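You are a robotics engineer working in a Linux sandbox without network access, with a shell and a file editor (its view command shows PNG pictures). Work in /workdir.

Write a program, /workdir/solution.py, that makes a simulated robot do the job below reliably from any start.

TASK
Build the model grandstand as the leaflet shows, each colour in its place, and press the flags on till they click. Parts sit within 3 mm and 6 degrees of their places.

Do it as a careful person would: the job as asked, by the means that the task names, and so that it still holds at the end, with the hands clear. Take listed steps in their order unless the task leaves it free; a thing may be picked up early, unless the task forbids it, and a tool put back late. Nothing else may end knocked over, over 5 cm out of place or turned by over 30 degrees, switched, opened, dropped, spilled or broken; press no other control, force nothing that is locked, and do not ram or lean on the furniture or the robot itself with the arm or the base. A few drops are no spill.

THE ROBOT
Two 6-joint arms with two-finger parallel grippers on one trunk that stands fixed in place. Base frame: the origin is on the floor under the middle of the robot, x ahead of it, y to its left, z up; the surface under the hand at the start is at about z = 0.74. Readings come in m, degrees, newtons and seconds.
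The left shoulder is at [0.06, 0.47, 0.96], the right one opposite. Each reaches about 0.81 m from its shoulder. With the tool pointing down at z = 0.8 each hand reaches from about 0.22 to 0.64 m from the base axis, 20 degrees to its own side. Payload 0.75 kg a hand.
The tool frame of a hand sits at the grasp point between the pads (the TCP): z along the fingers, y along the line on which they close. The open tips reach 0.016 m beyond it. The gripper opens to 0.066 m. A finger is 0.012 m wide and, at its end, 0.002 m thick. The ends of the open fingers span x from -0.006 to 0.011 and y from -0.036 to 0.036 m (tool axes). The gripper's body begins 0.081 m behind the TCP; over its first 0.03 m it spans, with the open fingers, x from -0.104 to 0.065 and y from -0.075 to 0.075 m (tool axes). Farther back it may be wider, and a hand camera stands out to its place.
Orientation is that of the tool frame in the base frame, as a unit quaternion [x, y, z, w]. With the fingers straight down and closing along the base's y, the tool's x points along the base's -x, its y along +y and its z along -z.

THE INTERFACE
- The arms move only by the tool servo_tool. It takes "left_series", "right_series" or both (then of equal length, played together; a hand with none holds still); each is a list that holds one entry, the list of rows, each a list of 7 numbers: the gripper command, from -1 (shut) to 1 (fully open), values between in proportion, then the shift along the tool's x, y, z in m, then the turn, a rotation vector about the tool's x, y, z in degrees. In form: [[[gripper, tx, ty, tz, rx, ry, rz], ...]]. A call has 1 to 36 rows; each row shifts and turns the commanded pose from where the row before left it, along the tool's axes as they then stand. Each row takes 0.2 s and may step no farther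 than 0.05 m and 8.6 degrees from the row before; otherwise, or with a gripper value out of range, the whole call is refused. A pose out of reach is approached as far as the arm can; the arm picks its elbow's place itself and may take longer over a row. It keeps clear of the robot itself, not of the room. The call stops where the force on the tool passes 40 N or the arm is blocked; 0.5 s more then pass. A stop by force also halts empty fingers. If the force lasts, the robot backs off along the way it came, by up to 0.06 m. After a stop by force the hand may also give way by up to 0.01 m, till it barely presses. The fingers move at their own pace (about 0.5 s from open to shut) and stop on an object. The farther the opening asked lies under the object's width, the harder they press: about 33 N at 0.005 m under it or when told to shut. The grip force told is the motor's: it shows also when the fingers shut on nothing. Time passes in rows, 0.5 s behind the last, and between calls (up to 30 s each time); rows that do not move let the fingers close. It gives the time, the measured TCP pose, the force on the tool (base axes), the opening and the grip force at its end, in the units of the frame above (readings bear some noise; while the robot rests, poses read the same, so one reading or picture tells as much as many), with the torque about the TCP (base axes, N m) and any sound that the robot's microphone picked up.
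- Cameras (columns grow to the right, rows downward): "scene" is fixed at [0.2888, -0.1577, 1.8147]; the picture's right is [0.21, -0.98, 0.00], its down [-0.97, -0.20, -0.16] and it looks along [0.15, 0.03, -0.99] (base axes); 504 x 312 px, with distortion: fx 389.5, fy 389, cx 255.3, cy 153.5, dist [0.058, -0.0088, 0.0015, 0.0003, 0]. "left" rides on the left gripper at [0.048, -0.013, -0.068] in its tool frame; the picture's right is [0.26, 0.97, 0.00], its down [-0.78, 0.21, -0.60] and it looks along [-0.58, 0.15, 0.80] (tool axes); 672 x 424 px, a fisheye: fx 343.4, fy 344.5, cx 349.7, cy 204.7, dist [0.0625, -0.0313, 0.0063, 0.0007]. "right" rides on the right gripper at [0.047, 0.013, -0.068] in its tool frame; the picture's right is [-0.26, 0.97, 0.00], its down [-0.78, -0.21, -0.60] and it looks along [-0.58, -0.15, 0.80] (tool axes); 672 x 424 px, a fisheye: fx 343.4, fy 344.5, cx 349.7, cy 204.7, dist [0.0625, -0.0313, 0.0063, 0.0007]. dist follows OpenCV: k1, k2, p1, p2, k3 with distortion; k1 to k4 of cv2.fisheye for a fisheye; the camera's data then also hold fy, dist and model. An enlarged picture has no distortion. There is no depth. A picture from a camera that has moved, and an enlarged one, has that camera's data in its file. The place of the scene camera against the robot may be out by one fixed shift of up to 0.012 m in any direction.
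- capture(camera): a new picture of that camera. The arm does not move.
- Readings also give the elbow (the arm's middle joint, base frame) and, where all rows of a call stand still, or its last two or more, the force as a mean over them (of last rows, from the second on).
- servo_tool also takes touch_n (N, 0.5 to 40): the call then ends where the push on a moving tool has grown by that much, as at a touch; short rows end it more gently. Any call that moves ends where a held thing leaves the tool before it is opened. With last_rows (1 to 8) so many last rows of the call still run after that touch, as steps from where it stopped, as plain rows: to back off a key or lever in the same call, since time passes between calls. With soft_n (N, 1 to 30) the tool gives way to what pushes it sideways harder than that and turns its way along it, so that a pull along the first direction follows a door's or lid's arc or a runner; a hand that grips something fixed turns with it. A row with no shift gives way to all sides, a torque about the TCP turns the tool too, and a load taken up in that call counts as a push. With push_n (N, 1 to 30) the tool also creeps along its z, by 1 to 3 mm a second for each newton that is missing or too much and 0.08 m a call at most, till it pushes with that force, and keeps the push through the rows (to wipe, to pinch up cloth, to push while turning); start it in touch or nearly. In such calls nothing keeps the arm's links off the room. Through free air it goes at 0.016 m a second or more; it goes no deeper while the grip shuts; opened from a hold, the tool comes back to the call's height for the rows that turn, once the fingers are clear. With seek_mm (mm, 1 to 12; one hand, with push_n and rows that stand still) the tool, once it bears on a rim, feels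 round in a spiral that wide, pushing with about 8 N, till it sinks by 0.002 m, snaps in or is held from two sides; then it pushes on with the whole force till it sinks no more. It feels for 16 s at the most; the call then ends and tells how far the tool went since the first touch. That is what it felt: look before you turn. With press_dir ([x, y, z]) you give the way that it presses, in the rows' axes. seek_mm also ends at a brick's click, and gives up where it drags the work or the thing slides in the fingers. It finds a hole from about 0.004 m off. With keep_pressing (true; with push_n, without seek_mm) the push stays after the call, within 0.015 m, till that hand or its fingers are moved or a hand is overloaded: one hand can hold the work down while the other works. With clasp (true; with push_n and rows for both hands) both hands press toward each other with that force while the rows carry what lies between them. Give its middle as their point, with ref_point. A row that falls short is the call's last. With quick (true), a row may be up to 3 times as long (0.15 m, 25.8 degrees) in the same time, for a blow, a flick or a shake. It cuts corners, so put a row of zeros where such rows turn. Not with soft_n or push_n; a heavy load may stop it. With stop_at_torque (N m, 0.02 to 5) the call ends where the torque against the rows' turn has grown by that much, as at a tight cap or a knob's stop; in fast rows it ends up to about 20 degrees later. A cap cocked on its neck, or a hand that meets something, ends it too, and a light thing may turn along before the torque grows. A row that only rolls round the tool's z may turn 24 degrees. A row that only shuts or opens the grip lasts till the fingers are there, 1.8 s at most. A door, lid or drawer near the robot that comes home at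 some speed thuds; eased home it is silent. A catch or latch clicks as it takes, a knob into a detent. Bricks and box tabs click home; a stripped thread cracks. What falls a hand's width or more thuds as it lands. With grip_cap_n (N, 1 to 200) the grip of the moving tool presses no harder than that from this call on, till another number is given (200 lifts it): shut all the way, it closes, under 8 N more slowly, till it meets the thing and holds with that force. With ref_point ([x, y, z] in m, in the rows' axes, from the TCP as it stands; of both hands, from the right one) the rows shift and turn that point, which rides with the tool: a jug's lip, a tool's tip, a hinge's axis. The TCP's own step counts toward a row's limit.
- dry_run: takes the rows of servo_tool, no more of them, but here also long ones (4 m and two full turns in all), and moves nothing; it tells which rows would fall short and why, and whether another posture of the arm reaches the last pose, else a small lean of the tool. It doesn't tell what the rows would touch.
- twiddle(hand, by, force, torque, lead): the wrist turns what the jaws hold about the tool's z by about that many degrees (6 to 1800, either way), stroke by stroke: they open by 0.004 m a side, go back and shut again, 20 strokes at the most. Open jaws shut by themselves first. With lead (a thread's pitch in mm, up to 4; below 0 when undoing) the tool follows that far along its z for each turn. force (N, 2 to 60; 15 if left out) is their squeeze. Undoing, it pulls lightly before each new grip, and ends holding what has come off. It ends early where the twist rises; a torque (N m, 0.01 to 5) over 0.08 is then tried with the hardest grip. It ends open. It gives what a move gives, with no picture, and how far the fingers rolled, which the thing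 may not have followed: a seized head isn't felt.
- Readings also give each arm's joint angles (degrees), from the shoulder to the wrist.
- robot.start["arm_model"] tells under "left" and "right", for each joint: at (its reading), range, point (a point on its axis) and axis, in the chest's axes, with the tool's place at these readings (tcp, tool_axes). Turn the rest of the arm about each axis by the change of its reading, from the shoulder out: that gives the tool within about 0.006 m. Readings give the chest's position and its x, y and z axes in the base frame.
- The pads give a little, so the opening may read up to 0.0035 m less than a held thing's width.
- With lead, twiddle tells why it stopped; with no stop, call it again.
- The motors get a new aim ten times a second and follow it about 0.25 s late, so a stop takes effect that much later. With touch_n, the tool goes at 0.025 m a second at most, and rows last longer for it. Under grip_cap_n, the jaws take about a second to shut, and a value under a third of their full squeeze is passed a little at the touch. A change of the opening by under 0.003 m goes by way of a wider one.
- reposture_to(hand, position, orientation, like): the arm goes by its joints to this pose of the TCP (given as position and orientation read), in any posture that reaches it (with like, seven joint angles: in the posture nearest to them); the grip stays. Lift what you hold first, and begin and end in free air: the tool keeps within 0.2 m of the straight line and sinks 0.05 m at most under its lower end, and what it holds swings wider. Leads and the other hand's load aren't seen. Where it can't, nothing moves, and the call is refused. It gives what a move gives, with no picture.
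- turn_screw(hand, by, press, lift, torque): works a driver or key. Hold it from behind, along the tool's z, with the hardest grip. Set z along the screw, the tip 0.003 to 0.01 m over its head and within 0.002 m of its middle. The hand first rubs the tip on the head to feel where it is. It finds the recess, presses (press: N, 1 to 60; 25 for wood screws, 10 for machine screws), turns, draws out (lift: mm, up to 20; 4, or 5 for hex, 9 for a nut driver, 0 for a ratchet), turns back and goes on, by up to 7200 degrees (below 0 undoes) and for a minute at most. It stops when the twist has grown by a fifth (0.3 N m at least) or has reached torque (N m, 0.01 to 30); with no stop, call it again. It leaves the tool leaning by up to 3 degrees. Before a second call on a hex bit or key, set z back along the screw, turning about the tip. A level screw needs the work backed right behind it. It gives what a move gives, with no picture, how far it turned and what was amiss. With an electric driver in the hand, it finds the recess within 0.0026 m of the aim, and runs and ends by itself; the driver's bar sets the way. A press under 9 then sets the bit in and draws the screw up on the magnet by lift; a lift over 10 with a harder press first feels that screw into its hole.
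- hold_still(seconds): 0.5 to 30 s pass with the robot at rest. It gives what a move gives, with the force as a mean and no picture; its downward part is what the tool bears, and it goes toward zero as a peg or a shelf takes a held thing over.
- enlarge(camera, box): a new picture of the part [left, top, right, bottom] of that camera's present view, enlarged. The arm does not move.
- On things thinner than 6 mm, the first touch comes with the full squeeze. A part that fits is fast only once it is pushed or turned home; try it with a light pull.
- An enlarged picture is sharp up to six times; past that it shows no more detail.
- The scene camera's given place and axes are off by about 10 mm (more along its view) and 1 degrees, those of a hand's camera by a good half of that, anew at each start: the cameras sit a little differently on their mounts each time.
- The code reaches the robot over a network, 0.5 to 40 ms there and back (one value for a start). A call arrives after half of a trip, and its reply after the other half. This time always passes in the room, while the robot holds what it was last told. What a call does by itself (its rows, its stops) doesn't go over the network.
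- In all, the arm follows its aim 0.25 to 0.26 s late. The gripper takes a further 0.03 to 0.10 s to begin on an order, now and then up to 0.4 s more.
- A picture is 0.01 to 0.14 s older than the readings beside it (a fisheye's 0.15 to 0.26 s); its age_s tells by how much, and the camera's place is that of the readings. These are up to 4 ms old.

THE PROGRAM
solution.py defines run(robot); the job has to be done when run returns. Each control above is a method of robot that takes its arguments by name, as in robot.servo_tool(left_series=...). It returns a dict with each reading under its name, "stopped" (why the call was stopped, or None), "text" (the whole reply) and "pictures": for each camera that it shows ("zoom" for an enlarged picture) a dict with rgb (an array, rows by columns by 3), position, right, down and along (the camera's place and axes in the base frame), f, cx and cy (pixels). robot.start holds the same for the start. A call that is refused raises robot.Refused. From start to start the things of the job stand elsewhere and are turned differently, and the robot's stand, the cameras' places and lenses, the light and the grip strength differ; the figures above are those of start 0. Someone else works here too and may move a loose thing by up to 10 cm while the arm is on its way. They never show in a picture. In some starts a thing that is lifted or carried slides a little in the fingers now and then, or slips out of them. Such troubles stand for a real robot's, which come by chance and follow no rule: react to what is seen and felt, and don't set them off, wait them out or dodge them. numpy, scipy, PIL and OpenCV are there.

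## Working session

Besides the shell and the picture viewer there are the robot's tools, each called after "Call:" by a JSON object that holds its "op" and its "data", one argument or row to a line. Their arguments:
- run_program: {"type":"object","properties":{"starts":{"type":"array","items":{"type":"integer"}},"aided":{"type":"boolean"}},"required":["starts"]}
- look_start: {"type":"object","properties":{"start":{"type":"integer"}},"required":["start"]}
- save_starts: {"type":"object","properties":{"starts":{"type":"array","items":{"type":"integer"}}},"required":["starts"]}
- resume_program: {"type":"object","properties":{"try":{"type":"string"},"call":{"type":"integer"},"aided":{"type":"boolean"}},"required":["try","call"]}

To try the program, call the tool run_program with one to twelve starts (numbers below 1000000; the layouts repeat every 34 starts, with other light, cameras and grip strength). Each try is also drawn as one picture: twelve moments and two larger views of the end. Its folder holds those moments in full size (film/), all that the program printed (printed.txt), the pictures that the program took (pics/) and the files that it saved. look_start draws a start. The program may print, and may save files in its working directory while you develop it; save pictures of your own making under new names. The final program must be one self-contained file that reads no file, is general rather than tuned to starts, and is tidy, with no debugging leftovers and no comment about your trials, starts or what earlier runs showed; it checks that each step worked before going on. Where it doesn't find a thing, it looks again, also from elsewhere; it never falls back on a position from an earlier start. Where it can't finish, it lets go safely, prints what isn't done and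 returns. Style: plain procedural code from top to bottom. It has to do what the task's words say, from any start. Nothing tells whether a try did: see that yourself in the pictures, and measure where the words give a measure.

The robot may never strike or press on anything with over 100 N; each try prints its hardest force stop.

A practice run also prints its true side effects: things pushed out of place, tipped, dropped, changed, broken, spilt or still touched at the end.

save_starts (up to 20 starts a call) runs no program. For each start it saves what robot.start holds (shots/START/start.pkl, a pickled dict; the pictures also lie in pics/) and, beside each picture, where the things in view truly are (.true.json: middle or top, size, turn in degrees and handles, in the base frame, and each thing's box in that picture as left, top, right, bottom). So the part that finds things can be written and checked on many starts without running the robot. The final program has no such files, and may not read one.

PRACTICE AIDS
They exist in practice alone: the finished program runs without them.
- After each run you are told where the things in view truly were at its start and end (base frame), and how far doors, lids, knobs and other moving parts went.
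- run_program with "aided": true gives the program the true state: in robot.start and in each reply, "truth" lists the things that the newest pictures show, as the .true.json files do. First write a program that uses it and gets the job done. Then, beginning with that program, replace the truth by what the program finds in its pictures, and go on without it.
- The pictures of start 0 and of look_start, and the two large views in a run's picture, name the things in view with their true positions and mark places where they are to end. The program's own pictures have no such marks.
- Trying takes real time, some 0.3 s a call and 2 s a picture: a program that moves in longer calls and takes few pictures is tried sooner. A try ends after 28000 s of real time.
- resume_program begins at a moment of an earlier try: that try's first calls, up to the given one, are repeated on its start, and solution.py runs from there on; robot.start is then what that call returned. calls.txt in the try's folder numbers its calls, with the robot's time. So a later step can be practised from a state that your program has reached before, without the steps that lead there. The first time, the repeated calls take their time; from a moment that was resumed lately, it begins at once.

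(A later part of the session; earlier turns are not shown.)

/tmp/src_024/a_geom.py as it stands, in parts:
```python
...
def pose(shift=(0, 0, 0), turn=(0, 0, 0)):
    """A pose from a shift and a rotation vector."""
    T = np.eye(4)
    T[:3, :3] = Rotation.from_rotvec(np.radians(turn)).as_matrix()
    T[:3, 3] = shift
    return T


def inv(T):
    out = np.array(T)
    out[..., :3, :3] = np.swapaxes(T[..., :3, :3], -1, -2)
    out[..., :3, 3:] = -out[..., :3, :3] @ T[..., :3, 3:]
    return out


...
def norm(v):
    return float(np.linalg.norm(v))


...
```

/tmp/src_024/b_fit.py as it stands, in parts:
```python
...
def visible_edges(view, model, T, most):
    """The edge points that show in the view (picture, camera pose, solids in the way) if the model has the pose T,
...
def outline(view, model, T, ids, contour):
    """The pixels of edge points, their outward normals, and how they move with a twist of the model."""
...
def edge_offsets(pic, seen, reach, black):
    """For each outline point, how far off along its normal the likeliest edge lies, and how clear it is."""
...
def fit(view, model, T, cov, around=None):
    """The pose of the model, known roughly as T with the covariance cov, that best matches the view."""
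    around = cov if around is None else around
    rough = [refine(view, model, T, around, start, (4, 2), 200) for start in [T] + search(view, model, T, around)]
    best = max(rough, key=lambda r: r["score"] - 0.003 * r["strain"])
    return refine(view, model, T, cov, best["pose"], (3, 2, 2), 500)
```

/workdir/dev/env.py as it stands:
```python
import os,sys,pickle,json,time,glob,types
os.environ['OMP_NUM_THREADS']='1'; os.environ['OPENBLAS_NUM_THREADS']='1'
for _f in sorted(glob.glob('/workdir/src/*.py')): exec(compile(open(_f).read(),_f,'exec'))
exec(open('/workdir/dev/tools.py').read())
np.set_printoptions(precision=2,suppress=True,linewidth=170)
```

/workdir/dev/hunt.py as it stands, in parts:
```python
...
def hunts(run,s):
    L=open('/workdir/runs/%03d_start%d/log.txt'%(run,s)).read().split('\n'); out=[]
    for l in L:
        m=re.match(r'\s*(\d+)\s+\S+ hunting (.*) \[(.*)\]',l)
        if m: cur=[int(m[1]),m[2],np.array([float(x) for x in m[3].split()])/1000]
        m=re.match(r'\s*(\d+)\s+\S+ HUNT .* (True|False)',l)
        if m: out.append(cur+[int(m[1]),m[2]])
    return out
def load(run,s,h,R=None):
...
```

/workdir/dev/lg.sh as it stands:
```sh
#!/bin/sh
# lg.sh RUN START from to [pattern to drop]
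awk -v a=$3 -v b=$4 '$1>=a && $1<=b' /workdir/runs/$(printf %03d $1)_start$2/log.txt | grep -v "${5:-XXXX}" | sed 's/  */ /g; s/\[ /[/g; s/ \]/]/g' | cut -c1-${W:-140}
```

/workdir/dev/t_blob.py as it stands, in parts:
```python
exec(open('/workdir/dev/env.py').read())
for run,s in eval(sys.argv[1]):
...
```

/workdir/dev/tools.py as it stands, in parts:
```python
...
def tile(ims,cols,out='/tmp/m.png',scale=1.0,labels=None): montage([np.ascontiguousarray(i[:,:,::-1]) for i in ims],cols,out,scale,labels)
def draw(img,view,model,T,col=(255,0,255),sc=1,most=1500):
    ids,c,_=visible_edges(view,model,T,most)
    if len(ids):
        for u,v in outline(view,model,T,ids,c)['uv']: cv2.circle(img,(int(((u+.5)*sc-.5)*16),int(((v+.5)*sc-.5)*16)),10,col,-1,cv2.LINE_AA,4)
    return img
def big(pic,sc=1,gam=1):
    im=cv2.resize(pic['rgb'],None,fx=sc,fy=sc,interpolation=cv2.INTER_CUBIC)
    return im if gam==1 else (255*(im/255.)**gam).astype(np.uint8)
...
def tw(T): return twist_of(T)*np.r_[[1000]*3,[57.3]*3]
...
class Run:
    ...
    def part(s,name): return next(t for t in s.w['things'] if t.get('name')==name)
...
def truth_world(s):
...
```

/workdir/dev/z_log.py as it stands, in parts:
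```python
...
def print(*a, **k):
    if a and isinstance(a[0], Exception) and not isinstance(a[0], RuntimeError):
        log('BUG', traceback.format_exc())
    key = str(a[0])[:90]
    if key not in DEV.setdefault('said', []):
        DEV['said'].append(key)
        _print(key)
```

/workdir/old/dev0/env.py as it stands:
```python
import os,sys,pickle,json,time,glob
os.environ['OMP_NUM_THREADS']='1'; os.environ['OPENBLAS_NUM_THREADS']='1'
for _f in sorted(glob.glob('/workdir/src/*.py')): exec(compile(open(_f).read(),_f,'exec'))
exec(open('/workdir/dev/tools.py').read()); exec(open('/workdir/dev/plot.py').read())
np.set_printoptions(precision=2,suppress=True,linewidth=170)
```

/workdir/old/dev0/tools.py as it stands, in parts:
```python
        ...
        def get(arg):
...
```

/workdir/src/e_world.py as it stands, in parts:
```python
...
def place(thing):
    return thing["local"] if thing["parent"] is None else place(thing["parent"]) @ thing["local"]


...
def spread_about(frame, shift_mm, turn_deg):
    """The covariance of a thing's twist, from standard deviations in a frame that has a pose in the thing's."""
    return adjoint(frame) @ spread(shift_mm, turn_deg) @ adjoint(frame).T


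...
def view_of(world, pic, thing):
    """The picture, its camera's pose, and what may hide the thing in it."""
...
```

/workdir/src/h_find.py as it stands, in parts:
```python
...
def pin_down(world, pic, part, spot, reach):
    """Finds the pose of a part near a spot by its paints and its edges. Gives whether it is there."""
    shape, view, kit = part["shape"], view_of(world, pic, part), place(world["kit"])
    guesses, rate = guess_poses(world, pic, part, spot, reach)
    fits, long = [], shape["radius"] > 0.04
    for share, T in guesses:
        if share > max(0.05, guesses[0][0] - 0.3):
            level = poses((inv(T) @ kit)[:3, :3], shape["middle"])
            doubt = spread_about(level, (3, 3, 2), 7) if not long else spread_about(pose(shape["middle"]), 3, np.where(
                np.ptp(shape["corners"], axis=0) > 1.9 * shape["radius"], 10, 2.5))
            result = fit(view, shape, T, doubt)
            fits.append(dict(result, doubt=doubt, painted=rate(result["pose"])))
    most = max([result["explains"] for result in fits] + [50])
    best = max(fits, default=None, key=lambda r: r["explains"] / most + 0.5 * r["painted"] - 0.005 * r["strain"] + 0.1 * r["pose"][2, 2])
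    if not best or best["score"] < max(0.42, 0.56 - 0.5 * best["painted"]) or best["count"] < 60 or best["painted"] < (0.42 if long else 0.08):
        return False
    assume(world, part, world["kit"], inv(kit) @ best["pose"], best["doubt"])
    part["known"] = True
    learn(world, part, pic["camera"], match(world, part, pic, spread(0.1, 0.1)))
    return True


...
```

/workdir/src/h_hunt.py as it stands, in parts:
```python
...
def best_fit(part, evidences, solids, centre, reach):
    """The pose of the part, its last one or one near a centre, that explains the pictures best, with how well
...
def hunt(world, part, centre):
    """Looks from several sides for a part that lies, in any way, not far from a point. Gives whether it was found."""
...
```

```bash
cd /workdir; cat > dev/t_rows.py <<'EOF'
exec(open('/workdir/dev/env.py').read())
def stats(view,model,T):
    r=fit(view,model,T,spread_about(pose(model['middle']),(1.5,2,1.5),(0.7,3,0.7)))
    ids,contour,length=visible_edges(view,model,r['pose'],500); seen=outline(view,model,r['pose'],ids,contour)
    off,clear=edge_offsets(view[0],seen,2,False); m=clear*np.exp(-(off/(2.2*seen['noise']))**2); L=length*seen['scale']
    cross=np.abs(model['way'][ids][:,1])<0.5
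    at=seen['uv']+off[:,None]*seen['normal']; d=at[:,None]-at
    across=np.einsum('ijk,ik->ij',d,seen['normal']); along=np.sqrt((np.sum(d*d,-1)-across**2).clip(0))
    sp=2*np.median(L)
    dens=(np.exp(-(across/1.0)**2)*np.clip(1-along/sp,0,1)*(seen['normal']@seen['normal'].T)**4)@(m*L)/sp
    u=m/np.maximum(dens,1)
    return r,((m[cross]-0.4)@L[cross], (u-0.5*(1-m))@L, (u-0.25*(1-m))@L)
for run,s in eval(sys.argv[1]):
    R=Run(run,s); w=R.w; TW=truth_world(s)
    for o in R.obs:
        if o.get('pin') and 'row' in o['pin'] and o['ok'] and o['index']<100:
            pic=R.pic(o['index']); R.at(o); p=R.part(o['pin']); k=[p is q for q in w['parts']].index(True)
            true=TW['parts'][k]['local']; d=tw(inv(true)@p['local'])
            view=view_of(w,pic,p); T=place(w['kit'])@(p['local'] if norm(d[:3])<5 and abs(d[5])<20 else true)
            out=''
            for F in (np.eye(4),pose(turn=(0,0,180)),pose((0,0,0.009),(0,180,0)),pose((0,0,0.009),(180,0,0))):
                r,st=stats(view,p['shape'],T@F); out+=' | %4d x%4d u%4d %4d'%(r['explains'],*st)
            print('%2d'%s,o['index'],o['pin'][:3],'BAD' if norm(d[:3])>5 or abs(d[5])>20 else 'ok ',out,flush=True)
EOF
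(python dev/t_rows.py "[(26,s) for s in (1,8,10,12,15,16,18)]" > /tmp/a.txt 2>&1 &  python dev/t_rows.py "[(26,19)]+[(24,s) for s in (0,3,4,6,13,14)]" > /tmp/b.txt 2>&1; wait); cat /tmp/a.txt /tmp/b.txt
```

```text
 1 32 red ok   |  671 x 221 u 962 1034 |  290 x  24 u 383  596 |   64 x   0 u 133  378 |  525 x 127 u 876  941
 1 33 whi ok   |  356 x 209 u 624  725 |   80 x  67 u  31  269 |  372 x 157 u 298  410 |  157 x  78 u 266  374
 1 34 blu ok   |  556 x 187 u 807  890 |  107 x  -6 u 160  414 |  338 x  59 u 521  691 |  306 x 106 u 520  629
 8 32 red ok   |  701 x 213 u 958 1020 |  324 x  13 u 375  576 |  250 x  64 u 337  482 |  557 x 113 u 897  953
 8 33 whi ok   |  958 x 261 u1183 1232 |  511 x  58 u 485  701 |  734 x 132 u 876 1007 |  756 x 141 u1035 1089
 8 40 blu BAD  |  378 x 154 u 655  791 |  284 x  79 u  53  344 |  492 x 128 u 460  608 |  262 x 103 u 389  527
10 32 whi ok   |  517 x 175 u 757  836 |   60 x  19 u  82  259 |   79 x  77 u 135  290 |  199 x  87 u 266  364
10 40 red ok   |  767 x 146 u 929  965 |  871 x  89 u 788  852 |  682 x 112 u 684  703 |  686 x 112 u 684  702
10 41 blu ok   |  657 x 136 u 835  906 |  114 x  74 u 236  529 |  321 x 101 u-263   82 |  332 x 118 u -56  179
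12 42 red ok   |  499 x 141 u 671  787 |   14 x  55 u  52  274 |  334 x  90 u 310  428 |  178 x  84 u 247  362
12 43 whi ok   |  957 x 179 u1136 1258 |  511 x  31 u 646  727 |  690 x 110 u1199 1276 |  409 x 101 u 551  698
12 44 blu ok   |  703 x 145 u 693  843 |  770 x  91 u 630  820 |  599 x 122 u 621  709 |  594 x 124 u 427  598
15 32 whi ok   |  623 x 190 u 840  904 |   52 x  70 u 112  389 |  444 x 171 u 393  525 |  227 x 124 u 403  526
15 40 red BAD  |  765 x 149 u 929  964 |  876 x  84 u 794  854 |  681 x 111 u 681  699 |  681 x 111 u 681  699
15 41 blu ok   |  755 x 141 u 974 1086 |  219 x  43 u 243  454 |  550 x 114 u1008 1145 |  404 x  99 u 575  745
16 32 red ok   |  814 x 219 u 950 1008 |  479 x  41 u 455  670 |  261 x  83 u 434  606 |  729 x 142 u1082 1136
16 33 whi ok   |  924 x 253 u1220 1275 |  374 x  -2 u 409  659 |  536 x 106 u 662  848 |  565 x 118 u 760  859
16 41 blu ok   |  687 x 167 u 918  978 |   25 x  87 u 213  509 |  458 x 148 u 464  615 |  260 x 130 u 422  557
18 32 red ok   |  753 x 254 u1039 1090 |  385 x  31 u 438  627 |  261 x  63 u 358  503 |  600 x 124 u 956 1002
18 33 whi ok   |  619 x 302 u 933  969 |  249 x 130 u 166  381 |  425 x 237 u 389  479 |  225 x 153 u 365  451
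18 48 blu ok   |  747 x 170 u 952  980 |  150 x  77 u 317  564 |  591 x 136 u 600  700 |  378 x 125 u 569  665
19 32 whi BAD  |  554 x 196 u 829  940 |   24 x  -3 u 160  370 |  365 x 124 u 640  717 |  333 x 114 u 470  611
19 46 red BAD  |  708 x 113 u 870  904 |  716 x  47 u 657  745 |  559 x  78 u 578  618 |  867 x  97 u 838  868
19 47 blu ok   |  588 x 106 u 744  830 |  346 x  83 u 101  384 |  356 x 107 u-163  162 |  326 x 100 u 432  569
 0 32 red ok   |  672 x 243 u 970 1043 |  159 x  28 u 240  497 |  181 x  24 u 293  523 |  381 x 130 u 653  762
 0 33 whi ok   |  344 x 213 u 587  701 |   75 x  74 u  61  301 |  369 x 137 u 280  405 |   47 x 104 u 124  270
 0 40 blu ok   |  652 x 133 u 825  898 |  658 x  65 u 219  485 |  539 x 101 u 120  379 |  535 x 111 u 365  515
 3 32 whi ok   |  722 x 342 u1113 1205 |  158 x   3 u 260  540 |   42 x  32 u 153  374 |  409 x 152 u 720  831
 3 39 red ok   |  761 x 174 u 972 1001 |  355 x  87 u 515  660 |  617 x 146 u 613  712 |  390 x 133 u 445  542
 3 40 blu ok   |  666 x 132 u 839  909 |  129 x  72 u 456  639 |  396 x  99 u-240  102 |  374 x 116 u  -3  223
 4 32 red ok   |  771 x 240 u1075 1137 |  214 x   1 u 261  512 |  337 x  90 u 419  613 |  427 x 120 u 655  760
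 4 33 whi BAD  |  308 x  30 u 456  581 |  303 x  67 u 372  555 |  417 x  45 u 336  442 |  259 x  -6 u  92  247
 4 39 blu ok   |  818 x 103 u 930 1001 |  383 x  28 u 503  619 |  593 x  91 u 773  806 |  567 x 100 u 688  792
 6 39 red BAD  |  754 x 156 u 935  973 |  823 x  83 u 749  825 |  652 x 111 u 667  693 |  649 x 111 u 667  693
 6 40 whi ok   |  914 x 127 u1129 1158 |  475 x  56 u 594  671 |  547 x  97 u 967 1049 |  611 x 105 u 703  780
 6 41 blu ok   |  872 x 128 u1122 1189 |  449 x  41 u 592  697 |  647 x 112 u 850  882 |  716 x 106 u 802  877
13 32 whi ok   |  775 x 228 u1053 1096 |  341 x  56 u 122  417 |  266 x 140 u 340  544 |  256 x 124 u 423  561
13 38 red ok   |  957 x 170 u1153 1281 |  416 x  42 u 552  675 |  651 x 119 u 987 1095 |  533 x 122 u 704  833
13 39 blu ok   |  645 x 185 u 787  916 |  615 x  85 u 693  805 |  612 x 120 u 760  823 |  740 x 121 u 760  824
14 33 whi ok   |  524 x 262 u 816  864 |  182 x 108 u  74  289 |  386 x 235 u 352  443 |  204 x 142 u 366  449
14 38 blu ok   |  629 x 126 u 800  876 |   65 x  75 u 347  550 |  290 x 105 u-313   41 |  290 x 124 u -88  152
14 48 red ok   |  818 x 136 u 980 1073 |  350 x  17 u 488  632 |  580 x 105 u 825  874 |  584 x 107 u 690  807
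```

```bash
cd /workdir; cat dev/hunt.py; cat dev/resume.py; for s in 1 8 12 15 16 18 19 10; do echo == $s; grep "hunting\|HUNT" runs/026_start$s/log.txt | sed 's/  */ /g' | cut -c1-110 | head -12; done
```

```text
exec(open('/workdir/dev/env.py').read())
import re
def hunts(run,s):
    L=open('/workdir/runs/%03d_start%d/log.txt'%(run,s)).read().split('\n'); out=[]
    for l in L:
        m=re.match(r'\s*(\d+)\s+\S+ hunting (.*) \[(.*)\]',l)
        if m: cur=[int(m[1]),m[2],np.array([float(x) for x in m[3].split()])/1000]
        m=re.match(r'\s*(\d+)\s+\S+ HUNT .* (True|False)',l)
        if m: out.append(cur+[int(m[1]),m[2]])
    return out
def load(run,s,h,R=None):
    R=R or Run(run,s); w=R.w; a,name,c,b,res=h; part=R.part(name); seen=[]
    for i in sorted(R.taken):
        if a<i<=b:
            pic=R.pic(i)
            if pic['rgb'].shape[0]!=672: continue
            observe_kit(w,pic); part['known']=False
            arm=pic['camera']['parent']['parent']
            view,solids=view_of(w,pic,part),obstacles(w,part)
            hands=[x for each in w['arms'] for x in gripper_solids(place(each['hand']),each['width'])[:8 if each is arm else None]]
            seen.append((evidence(view,solids+hands,part),inv(place(w['kit']))@view[1]))
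    ev=[dict(each,view=(each['view'][0],place(w['kit'])@cam,each['view'][2])) for each,cam in seen]
    return R,w,part,ev,solids,np.r_[c[:2],place(w['kit'])[2,3]]
def crop(view,part,T,half=70,sc=2,col=(255,0,255),drawit=True):
    pic=view[0]; im=big(pic,sc).copy()
    if drawit: draw(im,view,part['shape'],T,col,sc,300)
    u,v=(to_pixels(pic,moved(inv(view[1]),moved(T,part['shape']['middle'])))*sc).astype(int); h=half*sc
    im=np.pad(im,((h,h),(h,h),(0,0))); u=np.clip(u,0,im.shape[1]-2*h); v=np.clip(v,0,im.shape[0]-2*h)
    return im[v:v+2*h,u:u+2*h]
import sys,pickle,base64,zlib
exec(open('/workdir/dev/env.py').read())
run,start,index,until,cap=map(int,sys.argv[1:6])
R,w,p=at_step(run,start,index)
src=open('/workdir/dev/z_log.py').read(); exec(src[src.index('def state('):src.index('def restore(')])
st=rundata(run,start)[3]
blob=base64.b64encode(zlib.compress(pickle.dumps((st,state(w,True),[a.get('grasp') for a in w['arms']])))).decode()
open('/workdir/dev/x_resume.py','w').write("""
import base64,zlib
BLOB=%r
def experiment(robot):
    st,saved,grasps=pickle.loads(zlib.decompress(base64.b64decode(BLOB)))
    robot.start=st; DEV['start']=st; DEV['calls']=%d; DEV['cap']=%d
    world=make_world(robot); restore(world,saved)
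    for a,g in zip(world['arms'],grasps): a['grasp']=g
    for p in world['parts']:
        if not p['known']: p['hints']=[moved(p['local'],p['shape']['middle'])]
    global next_part
    np_=next_part
    next_part=lambda world: None if all(p['built'] for p in world['parts'][:%d]) else np_(world)
    %s
    build(world)
"""%(blob,index,index+cap,until+1,' '.join(sys.argv[6:]) or 'pass'))
== 1
 112 158.5 hunting middle frame [424.49 -72.16 815.63]
 126 189.7 HUNT middle frame False 
 171 275.0 hunting middle frame [ 221.34 -249.3 752.12]
 183 301.7 HUNT middle frame False 
 183 301.7 hunting middle frame [216.56 302.75 752.02]
 195 329.2 HUNT middle frame False 
 195 329.2 hunting middle frame [ 430.56 -621.4 752.15]
 207 356.4 HUNT middle frame False 
 209 370.1 hunting middle frame [ 389.45 -511.78 752.16]
 221 392.6 HUNT middle frame False 
 221 392.6 hunting middle frame [593.65 62.37 742.83]
 233 427.5 HUNT middle frame False 
== 8
 248 395.5 hunting blue row [416.57 255.56 755.51]
 258 410.4 HUNT blue row True [-50.19 279.98 -18.17 -0.02 -0.85 0.03]
 424 686.2 hunting wall [519.76 -26.24 833.23]
 437 711.7 HUNT wall False 
 796 1461.1 hunting wall [ 424.01 -201.31 752.55]
 808 1499.1 HUNT wall False 
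 808 1499.1 hunting wall [ 412.11 -325.38 752.8 ]
 820 1542.1 HUNT wall False 
== 12
 66 115.9 hunting left frame [470.9 2.26 818.46]
 78 145.7 HUNT left frame True [18.21 58.84 0.12 -0. -0.06 0.53]
 222 374.8 hunting white row [388.18 112.78 835.12]
 229 382.9 HUNT white row True [-144.63 279.29 -9.14 2.18 -179.41 0.03]
 268 473.2 hunting white row [308.73 -78. 755.82]
 275 481.8 HUNT white row True [-163.13 -0.33 -3.42 -164.16 -42.24 -40.14]
 513 876.2 hunting wall [ 446.6 -366.61 830.17]
 526 905.9 HUNT wall False 
 589 1047.5 hunting wall [ 376.15 -538.23 752.51]
 601 1071.2 HUNT wall False 
 601 1071.2 hunting wall [ 402.38 -364.27 752.43]
 613 1104.3 HUNT wall True [ -20.5 -289.71 82.12 179.92 -0.02 0.55]
== 15
 184 295.2 hunting red row [365.92 255.86 755.1 ]
 191 304.9 HUNT red row True [-104.21 280.14 -18.27 -0.07 1.71 -0.08]
 344 557.6 hunting green figure [464.13 16.96 852.85]
 356 583.3 HUNT green figure False 
 732 1273.8 hunting front right post [ 414.08 -139.6 876.02]
 745 1306.1 HUNT front right post False 
 896 1652.5 hunting front right post [306.46 -84.48 753.11]
 903 1663.1 HUNT front right post True [-163.6 -8.23 -12.95 89.89 0.3 -0.7 ]
== 16
 228 360.0 hunting white row [477.52 -28.55 853.38]
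 238 377.4 HUNT white row True [-102.28 39.41 -3.65 4.64 -154.26 -0.01]
 778 1271.8 hunting roof [474.13 -30.92 901.1 ]
 790 1312.7 HUNT roof False 
== 18
 815 1341.8 hunting wall [527.7 -29.48 802.42]
 827 1380.0 HUNT wall False 
== 19
 193 295.1 hunting red row [366.5 234.34 759.6 ]
 200 302.3 HUNT red row True [-104.03 280.1 -8.29 0.21 173.11 0.33]
 284 466.4 hunting red row [309.71 76.64 782.54]
 291 474.3 HUNT red row True [-160.82 111.9 -3.55 4.13 -154.37 1.96]
== 10
 379 629.3 hunting orange figure [495.11 -37.45 862.54]
 386 642.4 HUNT orange figure True [ -77.23 -87.96 -10.14 30.25 -108.11 -109.44]
 503 838.3 hunting yellow board [421.32 30.93 835.41]
 515 863.4 HUNT yellow board True [ -49.07 -97.03 26.67 -125.42 -3.04 -126.56]
```

```bash
cd /workdir; python - <<'EOF'
exec(open('/workdir/dev/env.py').read())
R=Run(26,1); print([ (i,R.pic(i)['rgb'].shape[0]) for i in sorted(R.taken) if 108<i<175])
R=Run(26,8); print([ (i,R.pic(i)['rgb'].shape[0]) for i in sorted(R.taken) if 420<i<470 or i>796])
EOF
```

```text
[(115, 424), (116, 672), (118, 424), (119, 672), (121, 424), (122, 672), (125, 424), (126, 672), (128, 424), (130, 424), (131, 672), (132, 672), (134, 424), (136, 424), (137, 672), (138, 672), (140, 424), (141, 672), (143, 424), (145, 424), (147, 424), (148, 672), (150, 424), (151, 672), (152, 672), (154, 424), (155, 672), (156, 672), (158, 424), (159, 672), (161, 424), (162, 672), (164, 424), (165, 672), (167, 424), (168, 672), (169, 672), (171, 424), (173, 424), (174, 672)]
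[(427, 424), (428, 672), (430, 424), (431, 672), (433, 424), (434, 672), (436, 424), (437, 672), (439, 424), (441, 424), (443, 424), (445, 424), (447, 424), (449, 424), (451, 424), (453, 424), (455, 424), (457, 424), (460, 424), (462, 424), (464, 424), (466, 424), (468, 424), (798, 424), (799, 672), (801, 424), (802, 672), (804, 424), (805, 672), (807, 424), (808, 672), (810, 424), (811, 672), (813, 424), (814, 672), (816, 424), (817, 672), (819, 424), (820, 672)]
```

```bash
cd /workdir; python - <<'EOF'
exec(open('/workdir/dev/env.py').read())
R=Run(26,1); ims=[big(R.pic(i)) for i in (116,119,122,126)]
R=Run(26,8); ims+=[big(R.pic(i)) for i in (799,802,805,814)]
tile(ims,4,scale=0.6)
EOF
```

```text
(no output)
```

View /tmp/m.png

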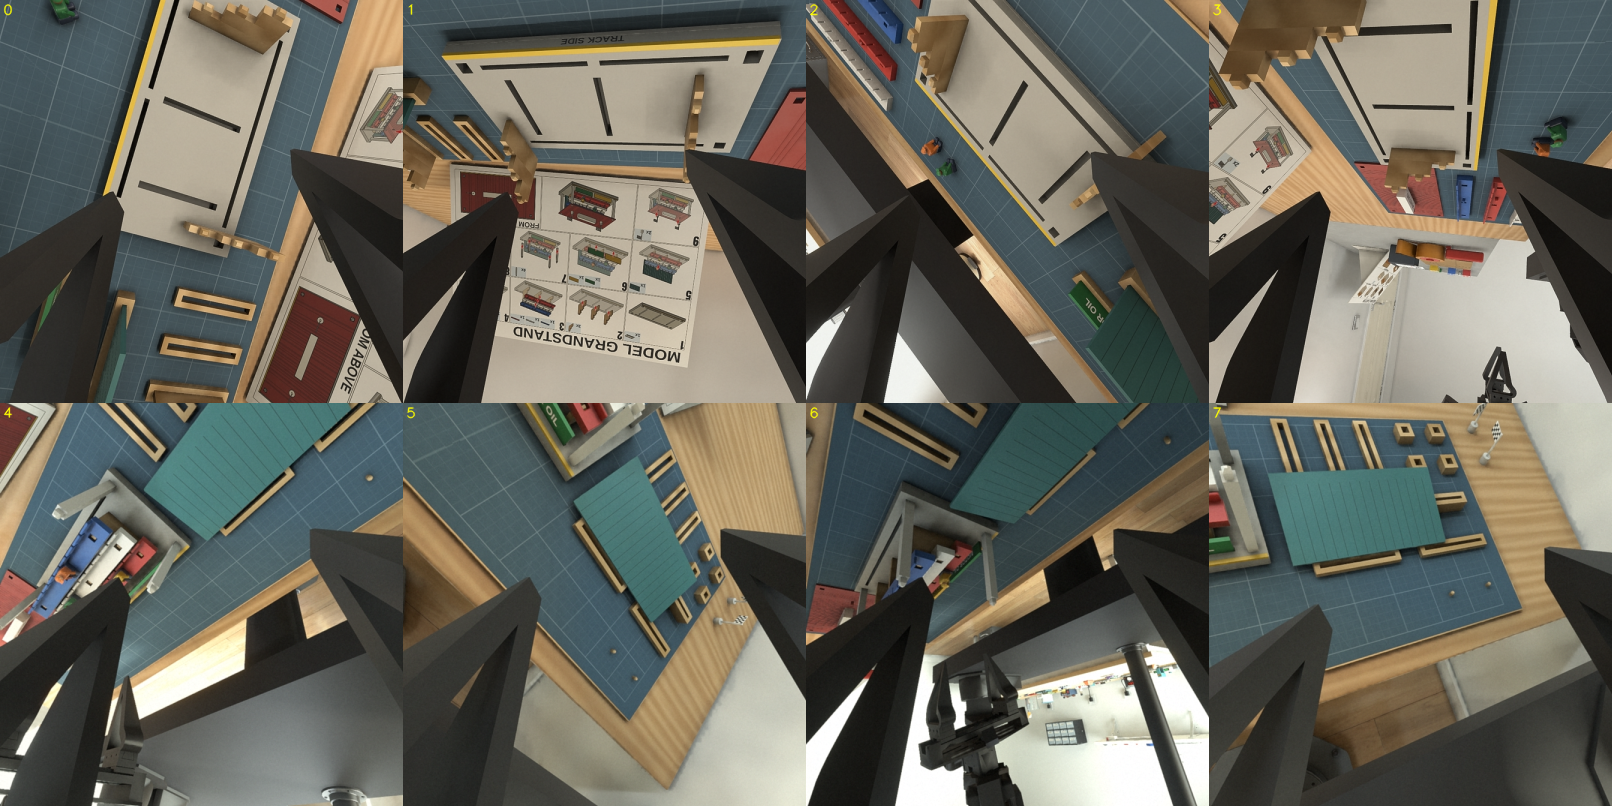

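```bash
cd /workdir; cat > dev/t_hunt.py <<'EOF'
exec(open('/workdir/dev/hunt.py').read())
ims=[]
for run,s,k,*opt in eval(sys.argv[1]):
    h=hunts(run,s)[k]; R,w,part,ev,solids,c=load(run,s,h)
    if opt: c=np.r_[opt[0],c[2]]
    for n in range(2,len(ev)+1):
        t=time.time(); b=best_fit(part,ev[:n],solids,c,0.11)
        print(run,s,k,h[1],h[4],'views',n,'score %.2f painted %.2f expl %d'%(b['score'],b['painted'],b['explains']),np.round(tw(inv(place(w['kit']))@b['pose']@pose(part['shape']['middle']))),'%.0fs'%(time.time()-t),flush=True)
    row=[draw(big(e['view'][0]).copy(),e['view'],part['shape'],b['pose']) for e in ev]
    ims+=row+[row[0]*0]*(4-len(row))
tile(ims,4,out=sys.argv[2] if len(sys.argv)>2 else '/tmp/m.png',scale=0.6)
EOF
python dev/t_hunt.py "[(26,8,3),(26,12,3),(26,18,0)]" & python dev/t_hunt.py "[(26,1,0,(.48,-.17)),(26,12,1),(26,19,0)]" /tmp/n.png > /tmp/b.txt; wait; cat /tmp/b.txt
```

```text
26 8 3 wall False views 2 score 0.00 painted -0.01 expl 108 [  64. -211.  125.  -40.   20.  171.] 2s
26 8 3 wall False views 3 score 0.00 painted -0.21 expl -9 [51. -8. 67.  3. -0.  1.] 3s
26 8 3 wall False views 4 score 0.75 painted -0.70 expl 1333 [ -29. -244.    4. -141.    0.  111.] 4s
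26 12 3 wall False views 2 score 0.44 painted 0.10 expl 203 [ -26. -289.   58.   -2.   -4.   -0.] 2s
26 12 3 wall False views 3 score 0.41 painted -0.19 expl 166 [ -24. -311.    5.  121.   -0. -132.] 3s
26 12 3 wall False views 4 score 0.58 painted 0.64 expl 550 [ -20. -290.   33.   -0. -180.   -0.] 4s
26 18 0 wall False views 2 score 0.50 painted -0.02 expl 194 [59. -1. 54.  1.  6.  0.] 2s
26 18 0 wall False views 3 score 0.00 painted -0.00 expl 125 [57. -6. 41. -1.  2.  1.] 3s
26 18 0 wall False views 4 score 0.49 painted -0.03 expl 262 [ 59. -12.  52.   9.  -3. 179.] 4s
26 1 0 middle frame False views 2 score 0.37 painted 0.02 expl -10 [  69. -203.   -5.   92.   -4.    5.] 2s
26 1 0 middle frame False views 3 score 0.39 painted 0.00 expl 5 [  63. -207.   -8.   69.   66.   75.] 3s
26 1 0 middle frame False views 4 score 0.21 painted -0.10 expl -327 [  42. -138.   11.  -70.  -93.   48.] 4s
26 12 1 white row True views 2 score 0.81 painted 0.81 expl 709 [-145.  279.   -9.    0.    0.    1.] 2s
26 19 0 red row True views 2 score 0.72 painted 1.06 expl 623 [-104.  280.   -8.    0.   -1.   -0.] 2s
```

View /tmp/m.png

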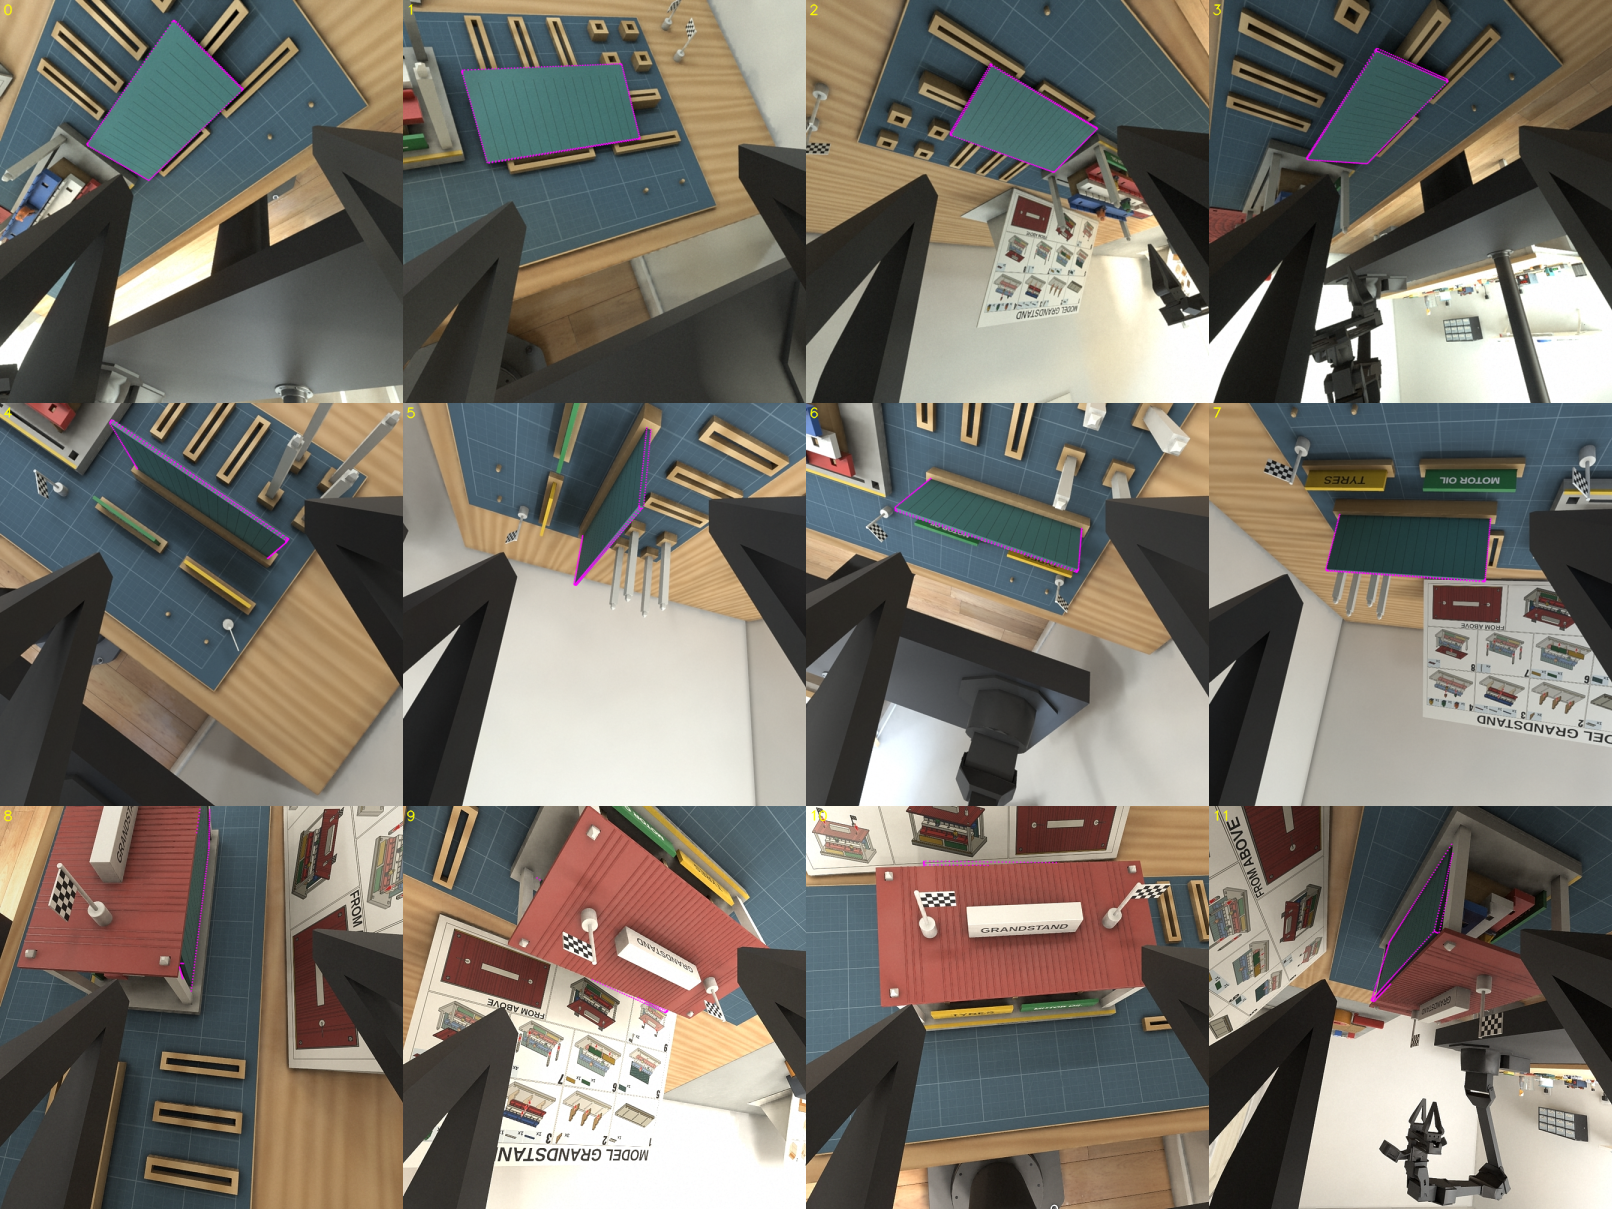

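View /tmp/n.png

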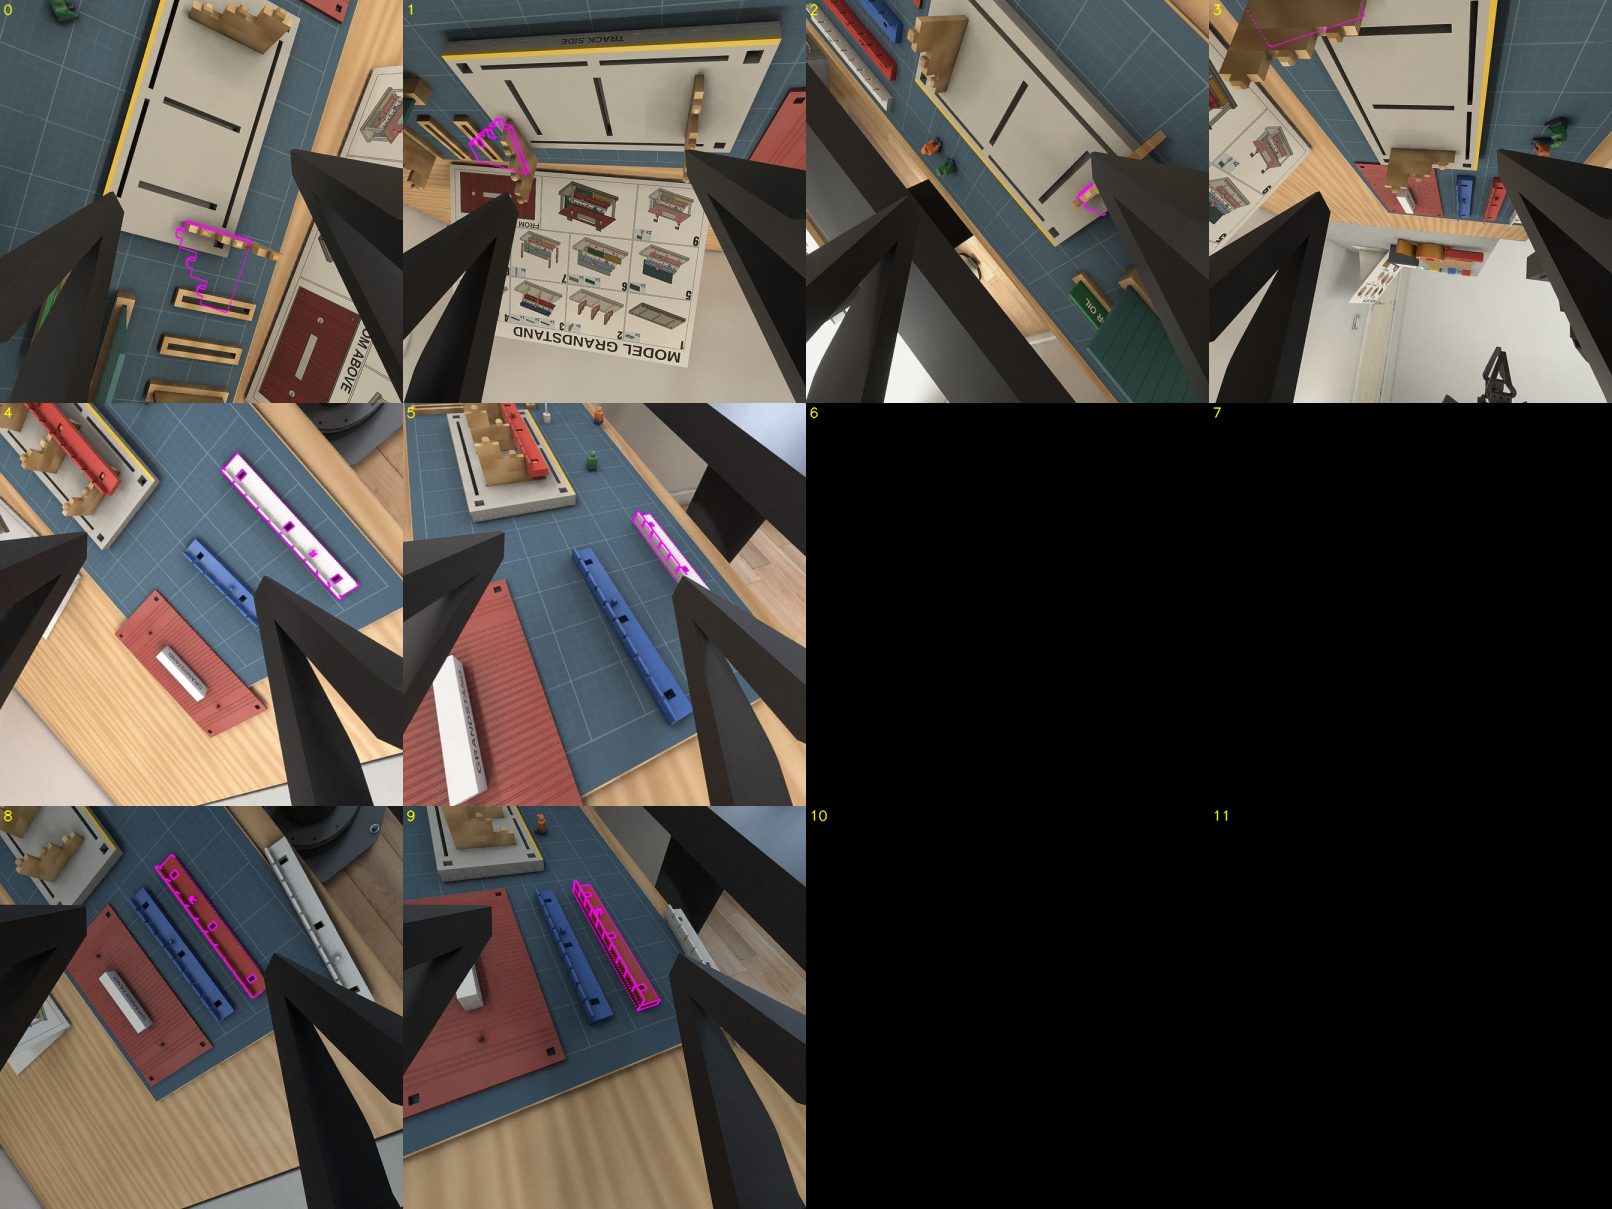

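```bash
cd /workdir; W=170 dev/lg.sh 26 18 795 815 'kit \|base plate\|drive\|fingers' | grep -i "wall\|REVIEW"; grep -n "off wall" runs/026_start18/log.txt | sed 's/  */ /g' | cut -c1-120
```

```text
 800 1286.6 fit 799 L wall score 0.00 n 0 strain 0.0 d [0. 0. 0. 0. 0. 0.] sd [0.23 0.13 0.15 0.12 0.14 0.1]
 800 1286.6 fit 800 R wall score 0.72 n 46 strain 0.7 d [-0.06 0.02 0.05 -0.04 0. -0.05] sd [0.15 0.17 0.11 0.07 0.11 0.06]
 800 1286.6 off wall [0.22 0.04 0.09 -0.15 1.85 -0.13]
 805 1306.3 fit 804 L wall score 0.78 n 227 strain 2.3 d [-0.08 0.29 0.34 0.01 2.29 0.04] sd [0.54 0.69 0.37 0.14 0.17 0.14]
 805 1306.3 fit 805 R wall score 0.75 n 189 strain 4.4 d [-0.08 0.14 -0.53 0.03 0.07 -0.04] sd [0.15 0.39 0.12 0.06 0.1 0.04]
 805 1306.3 off wall [-0.12 0.2 0.08 0.01 2.31 0.02]
 809 1314.8 fit 808 L wall score 0.59 n 99 strain 6.1 d [1.33 -0.76 0.18 1.51 -0.62 2.66] sd [0.62 0.47 0.49 0.27 0.17 0.26]
 809 1314.8 fit 809 R wall score 0.28 n 85 strain 9.3 d [1.72 1.17 1.06 -0.21 -0.09 -0.74] sd [0.2 0.18 0.55 0.18 0.16 0.08]
 809 1314.8 fit 808 L wall score 0.51 n 83 strain 4.7 d [-0.11 5.4 -2.85 -3.78 1.08 4.64] sd [2.02 1.29 1.57 1.98 0.77 0.92]
 809 1314.8 fit 809 R wall score 0.28 n 142 strain 2.3 d [1.93 1.39 1.31 2.23 -1. -0.85] sd [0.19 0.27 0.55 0.18 0.16 0.06]
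 809 1314.8 fit 809 R wall score 0.68 n 98 strain 14.6 d [5.28 -9.79 4.86 0.25 -0.38 -2.21] sd [0.49 0.16 0.35 0.14 0.18 0.21]
 809 1314.8 fit 808 L wall score 0.45 n 128 strain 7.1 d [0.97 -0.5 0.96 -0.09 0.21 0.34] sd [0.13 0.17 0.41 0.14 0.12 0.05]
 809 1314.8 off wall [6.14 -10.18 5.5 0.13 -0.41 -1.86]
 813 1324.4 fit 812 L wall score 0.74 n 151 strain 5.7 d [1.61 -0.11 -1.17 -1.21 0.35 1.78] sd [0.83 1.06 0.5 0.35 0.18 0.5]
 813 1324.4 fit 813 R wall score 0.46 n 196 strain 14.0 d [3. 0.42 1.68 1.17 -0.25 -1.72] sd [0.17 0.39 0.12 0.08 0.14 0.05]
 813 1324.4 fit 812 L wall score 0.77 n 151 strain 1.1 d [3.35 0.06 -0.24 -0.54 0.15 0.81] sd [2.09 3.15 1.23 0.89 0.25 1.28]
 813 1324.4 fit 813 R wall score 0.63 n 206 strain 3.1 d [1.14 -4.52 0.64 0.89 -0.07 -1.34] sd [0.15 0.31 0.11 0.07 0.1 0.04]
 813 1324.4 fit 813 R wall score 0.73 n 183 strain 0.7 d [1.45 -1.48 -1.02 1.1 0.48 -1.93] sd [1.06 2.81 0.57 0.17 0.15 0.26]
 813 1324.4 fit 812 L wall score 0.55 n 194 strain 10.3 d [3.35 -8.21 1.89 -0.39 -0.3 0.78] sd [0.15 0.42 0.12 0.07 0.12 0.04]
 813 1324.4 off wall [4.58 -4.52 0.49 0.34 0.07 -0.52]
 813 1324.4 off wall [4.58 -4.52 0.49 0.34 0.07 -0.52]
 813 1324.4 NOT CONFIRMED wall
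 813 1324.4 STEP wall
 815 1341.8 hunting wall [527.7 -29.48 802.42]
918: 429 667.5 off wall [ 0.68 2.18 17.2 0.34 -0.2 0.1 ]
927: 433 672.0 off wall [-0.06 -0.51 7.53 -0.03 -0.14 0.09]
935: 436 674.4 off wall [-0.33 -1.05 -1.03 -0.12 -0.33 0.19]
955: 443 681.4 off wall [-0.41 -0.38 -0.97 -0.16 1.9 -0. ]
966: 448 690.6 off wall [-0.08 0.28 0.13 0.04 1.79 -0.05]
1685: 692 1098.8 off wall [ 0.23 0.07 -0. -0.06 1.8 -0.08]
2033: 800 1286.6 off wall [ 0.22 0.04 0.09 -0.15 1.85 -0.13]
2044: 805 1306.3 off wall [-0.12 0.2 0.08 0.01 2.31 0.02]
2059: 809 1314.8 off wall [ 6.14 -10.18 5.5 0.13 -0.41 -1.86]
2082: 813 1324.4 off wall [ 4.58 -4.52 0.49 0.34 0.07 -0.52]
2083: 813 1324.4 off wall [ 4.58 -4.52 0.49 0.34 0.07 -0.52]
```

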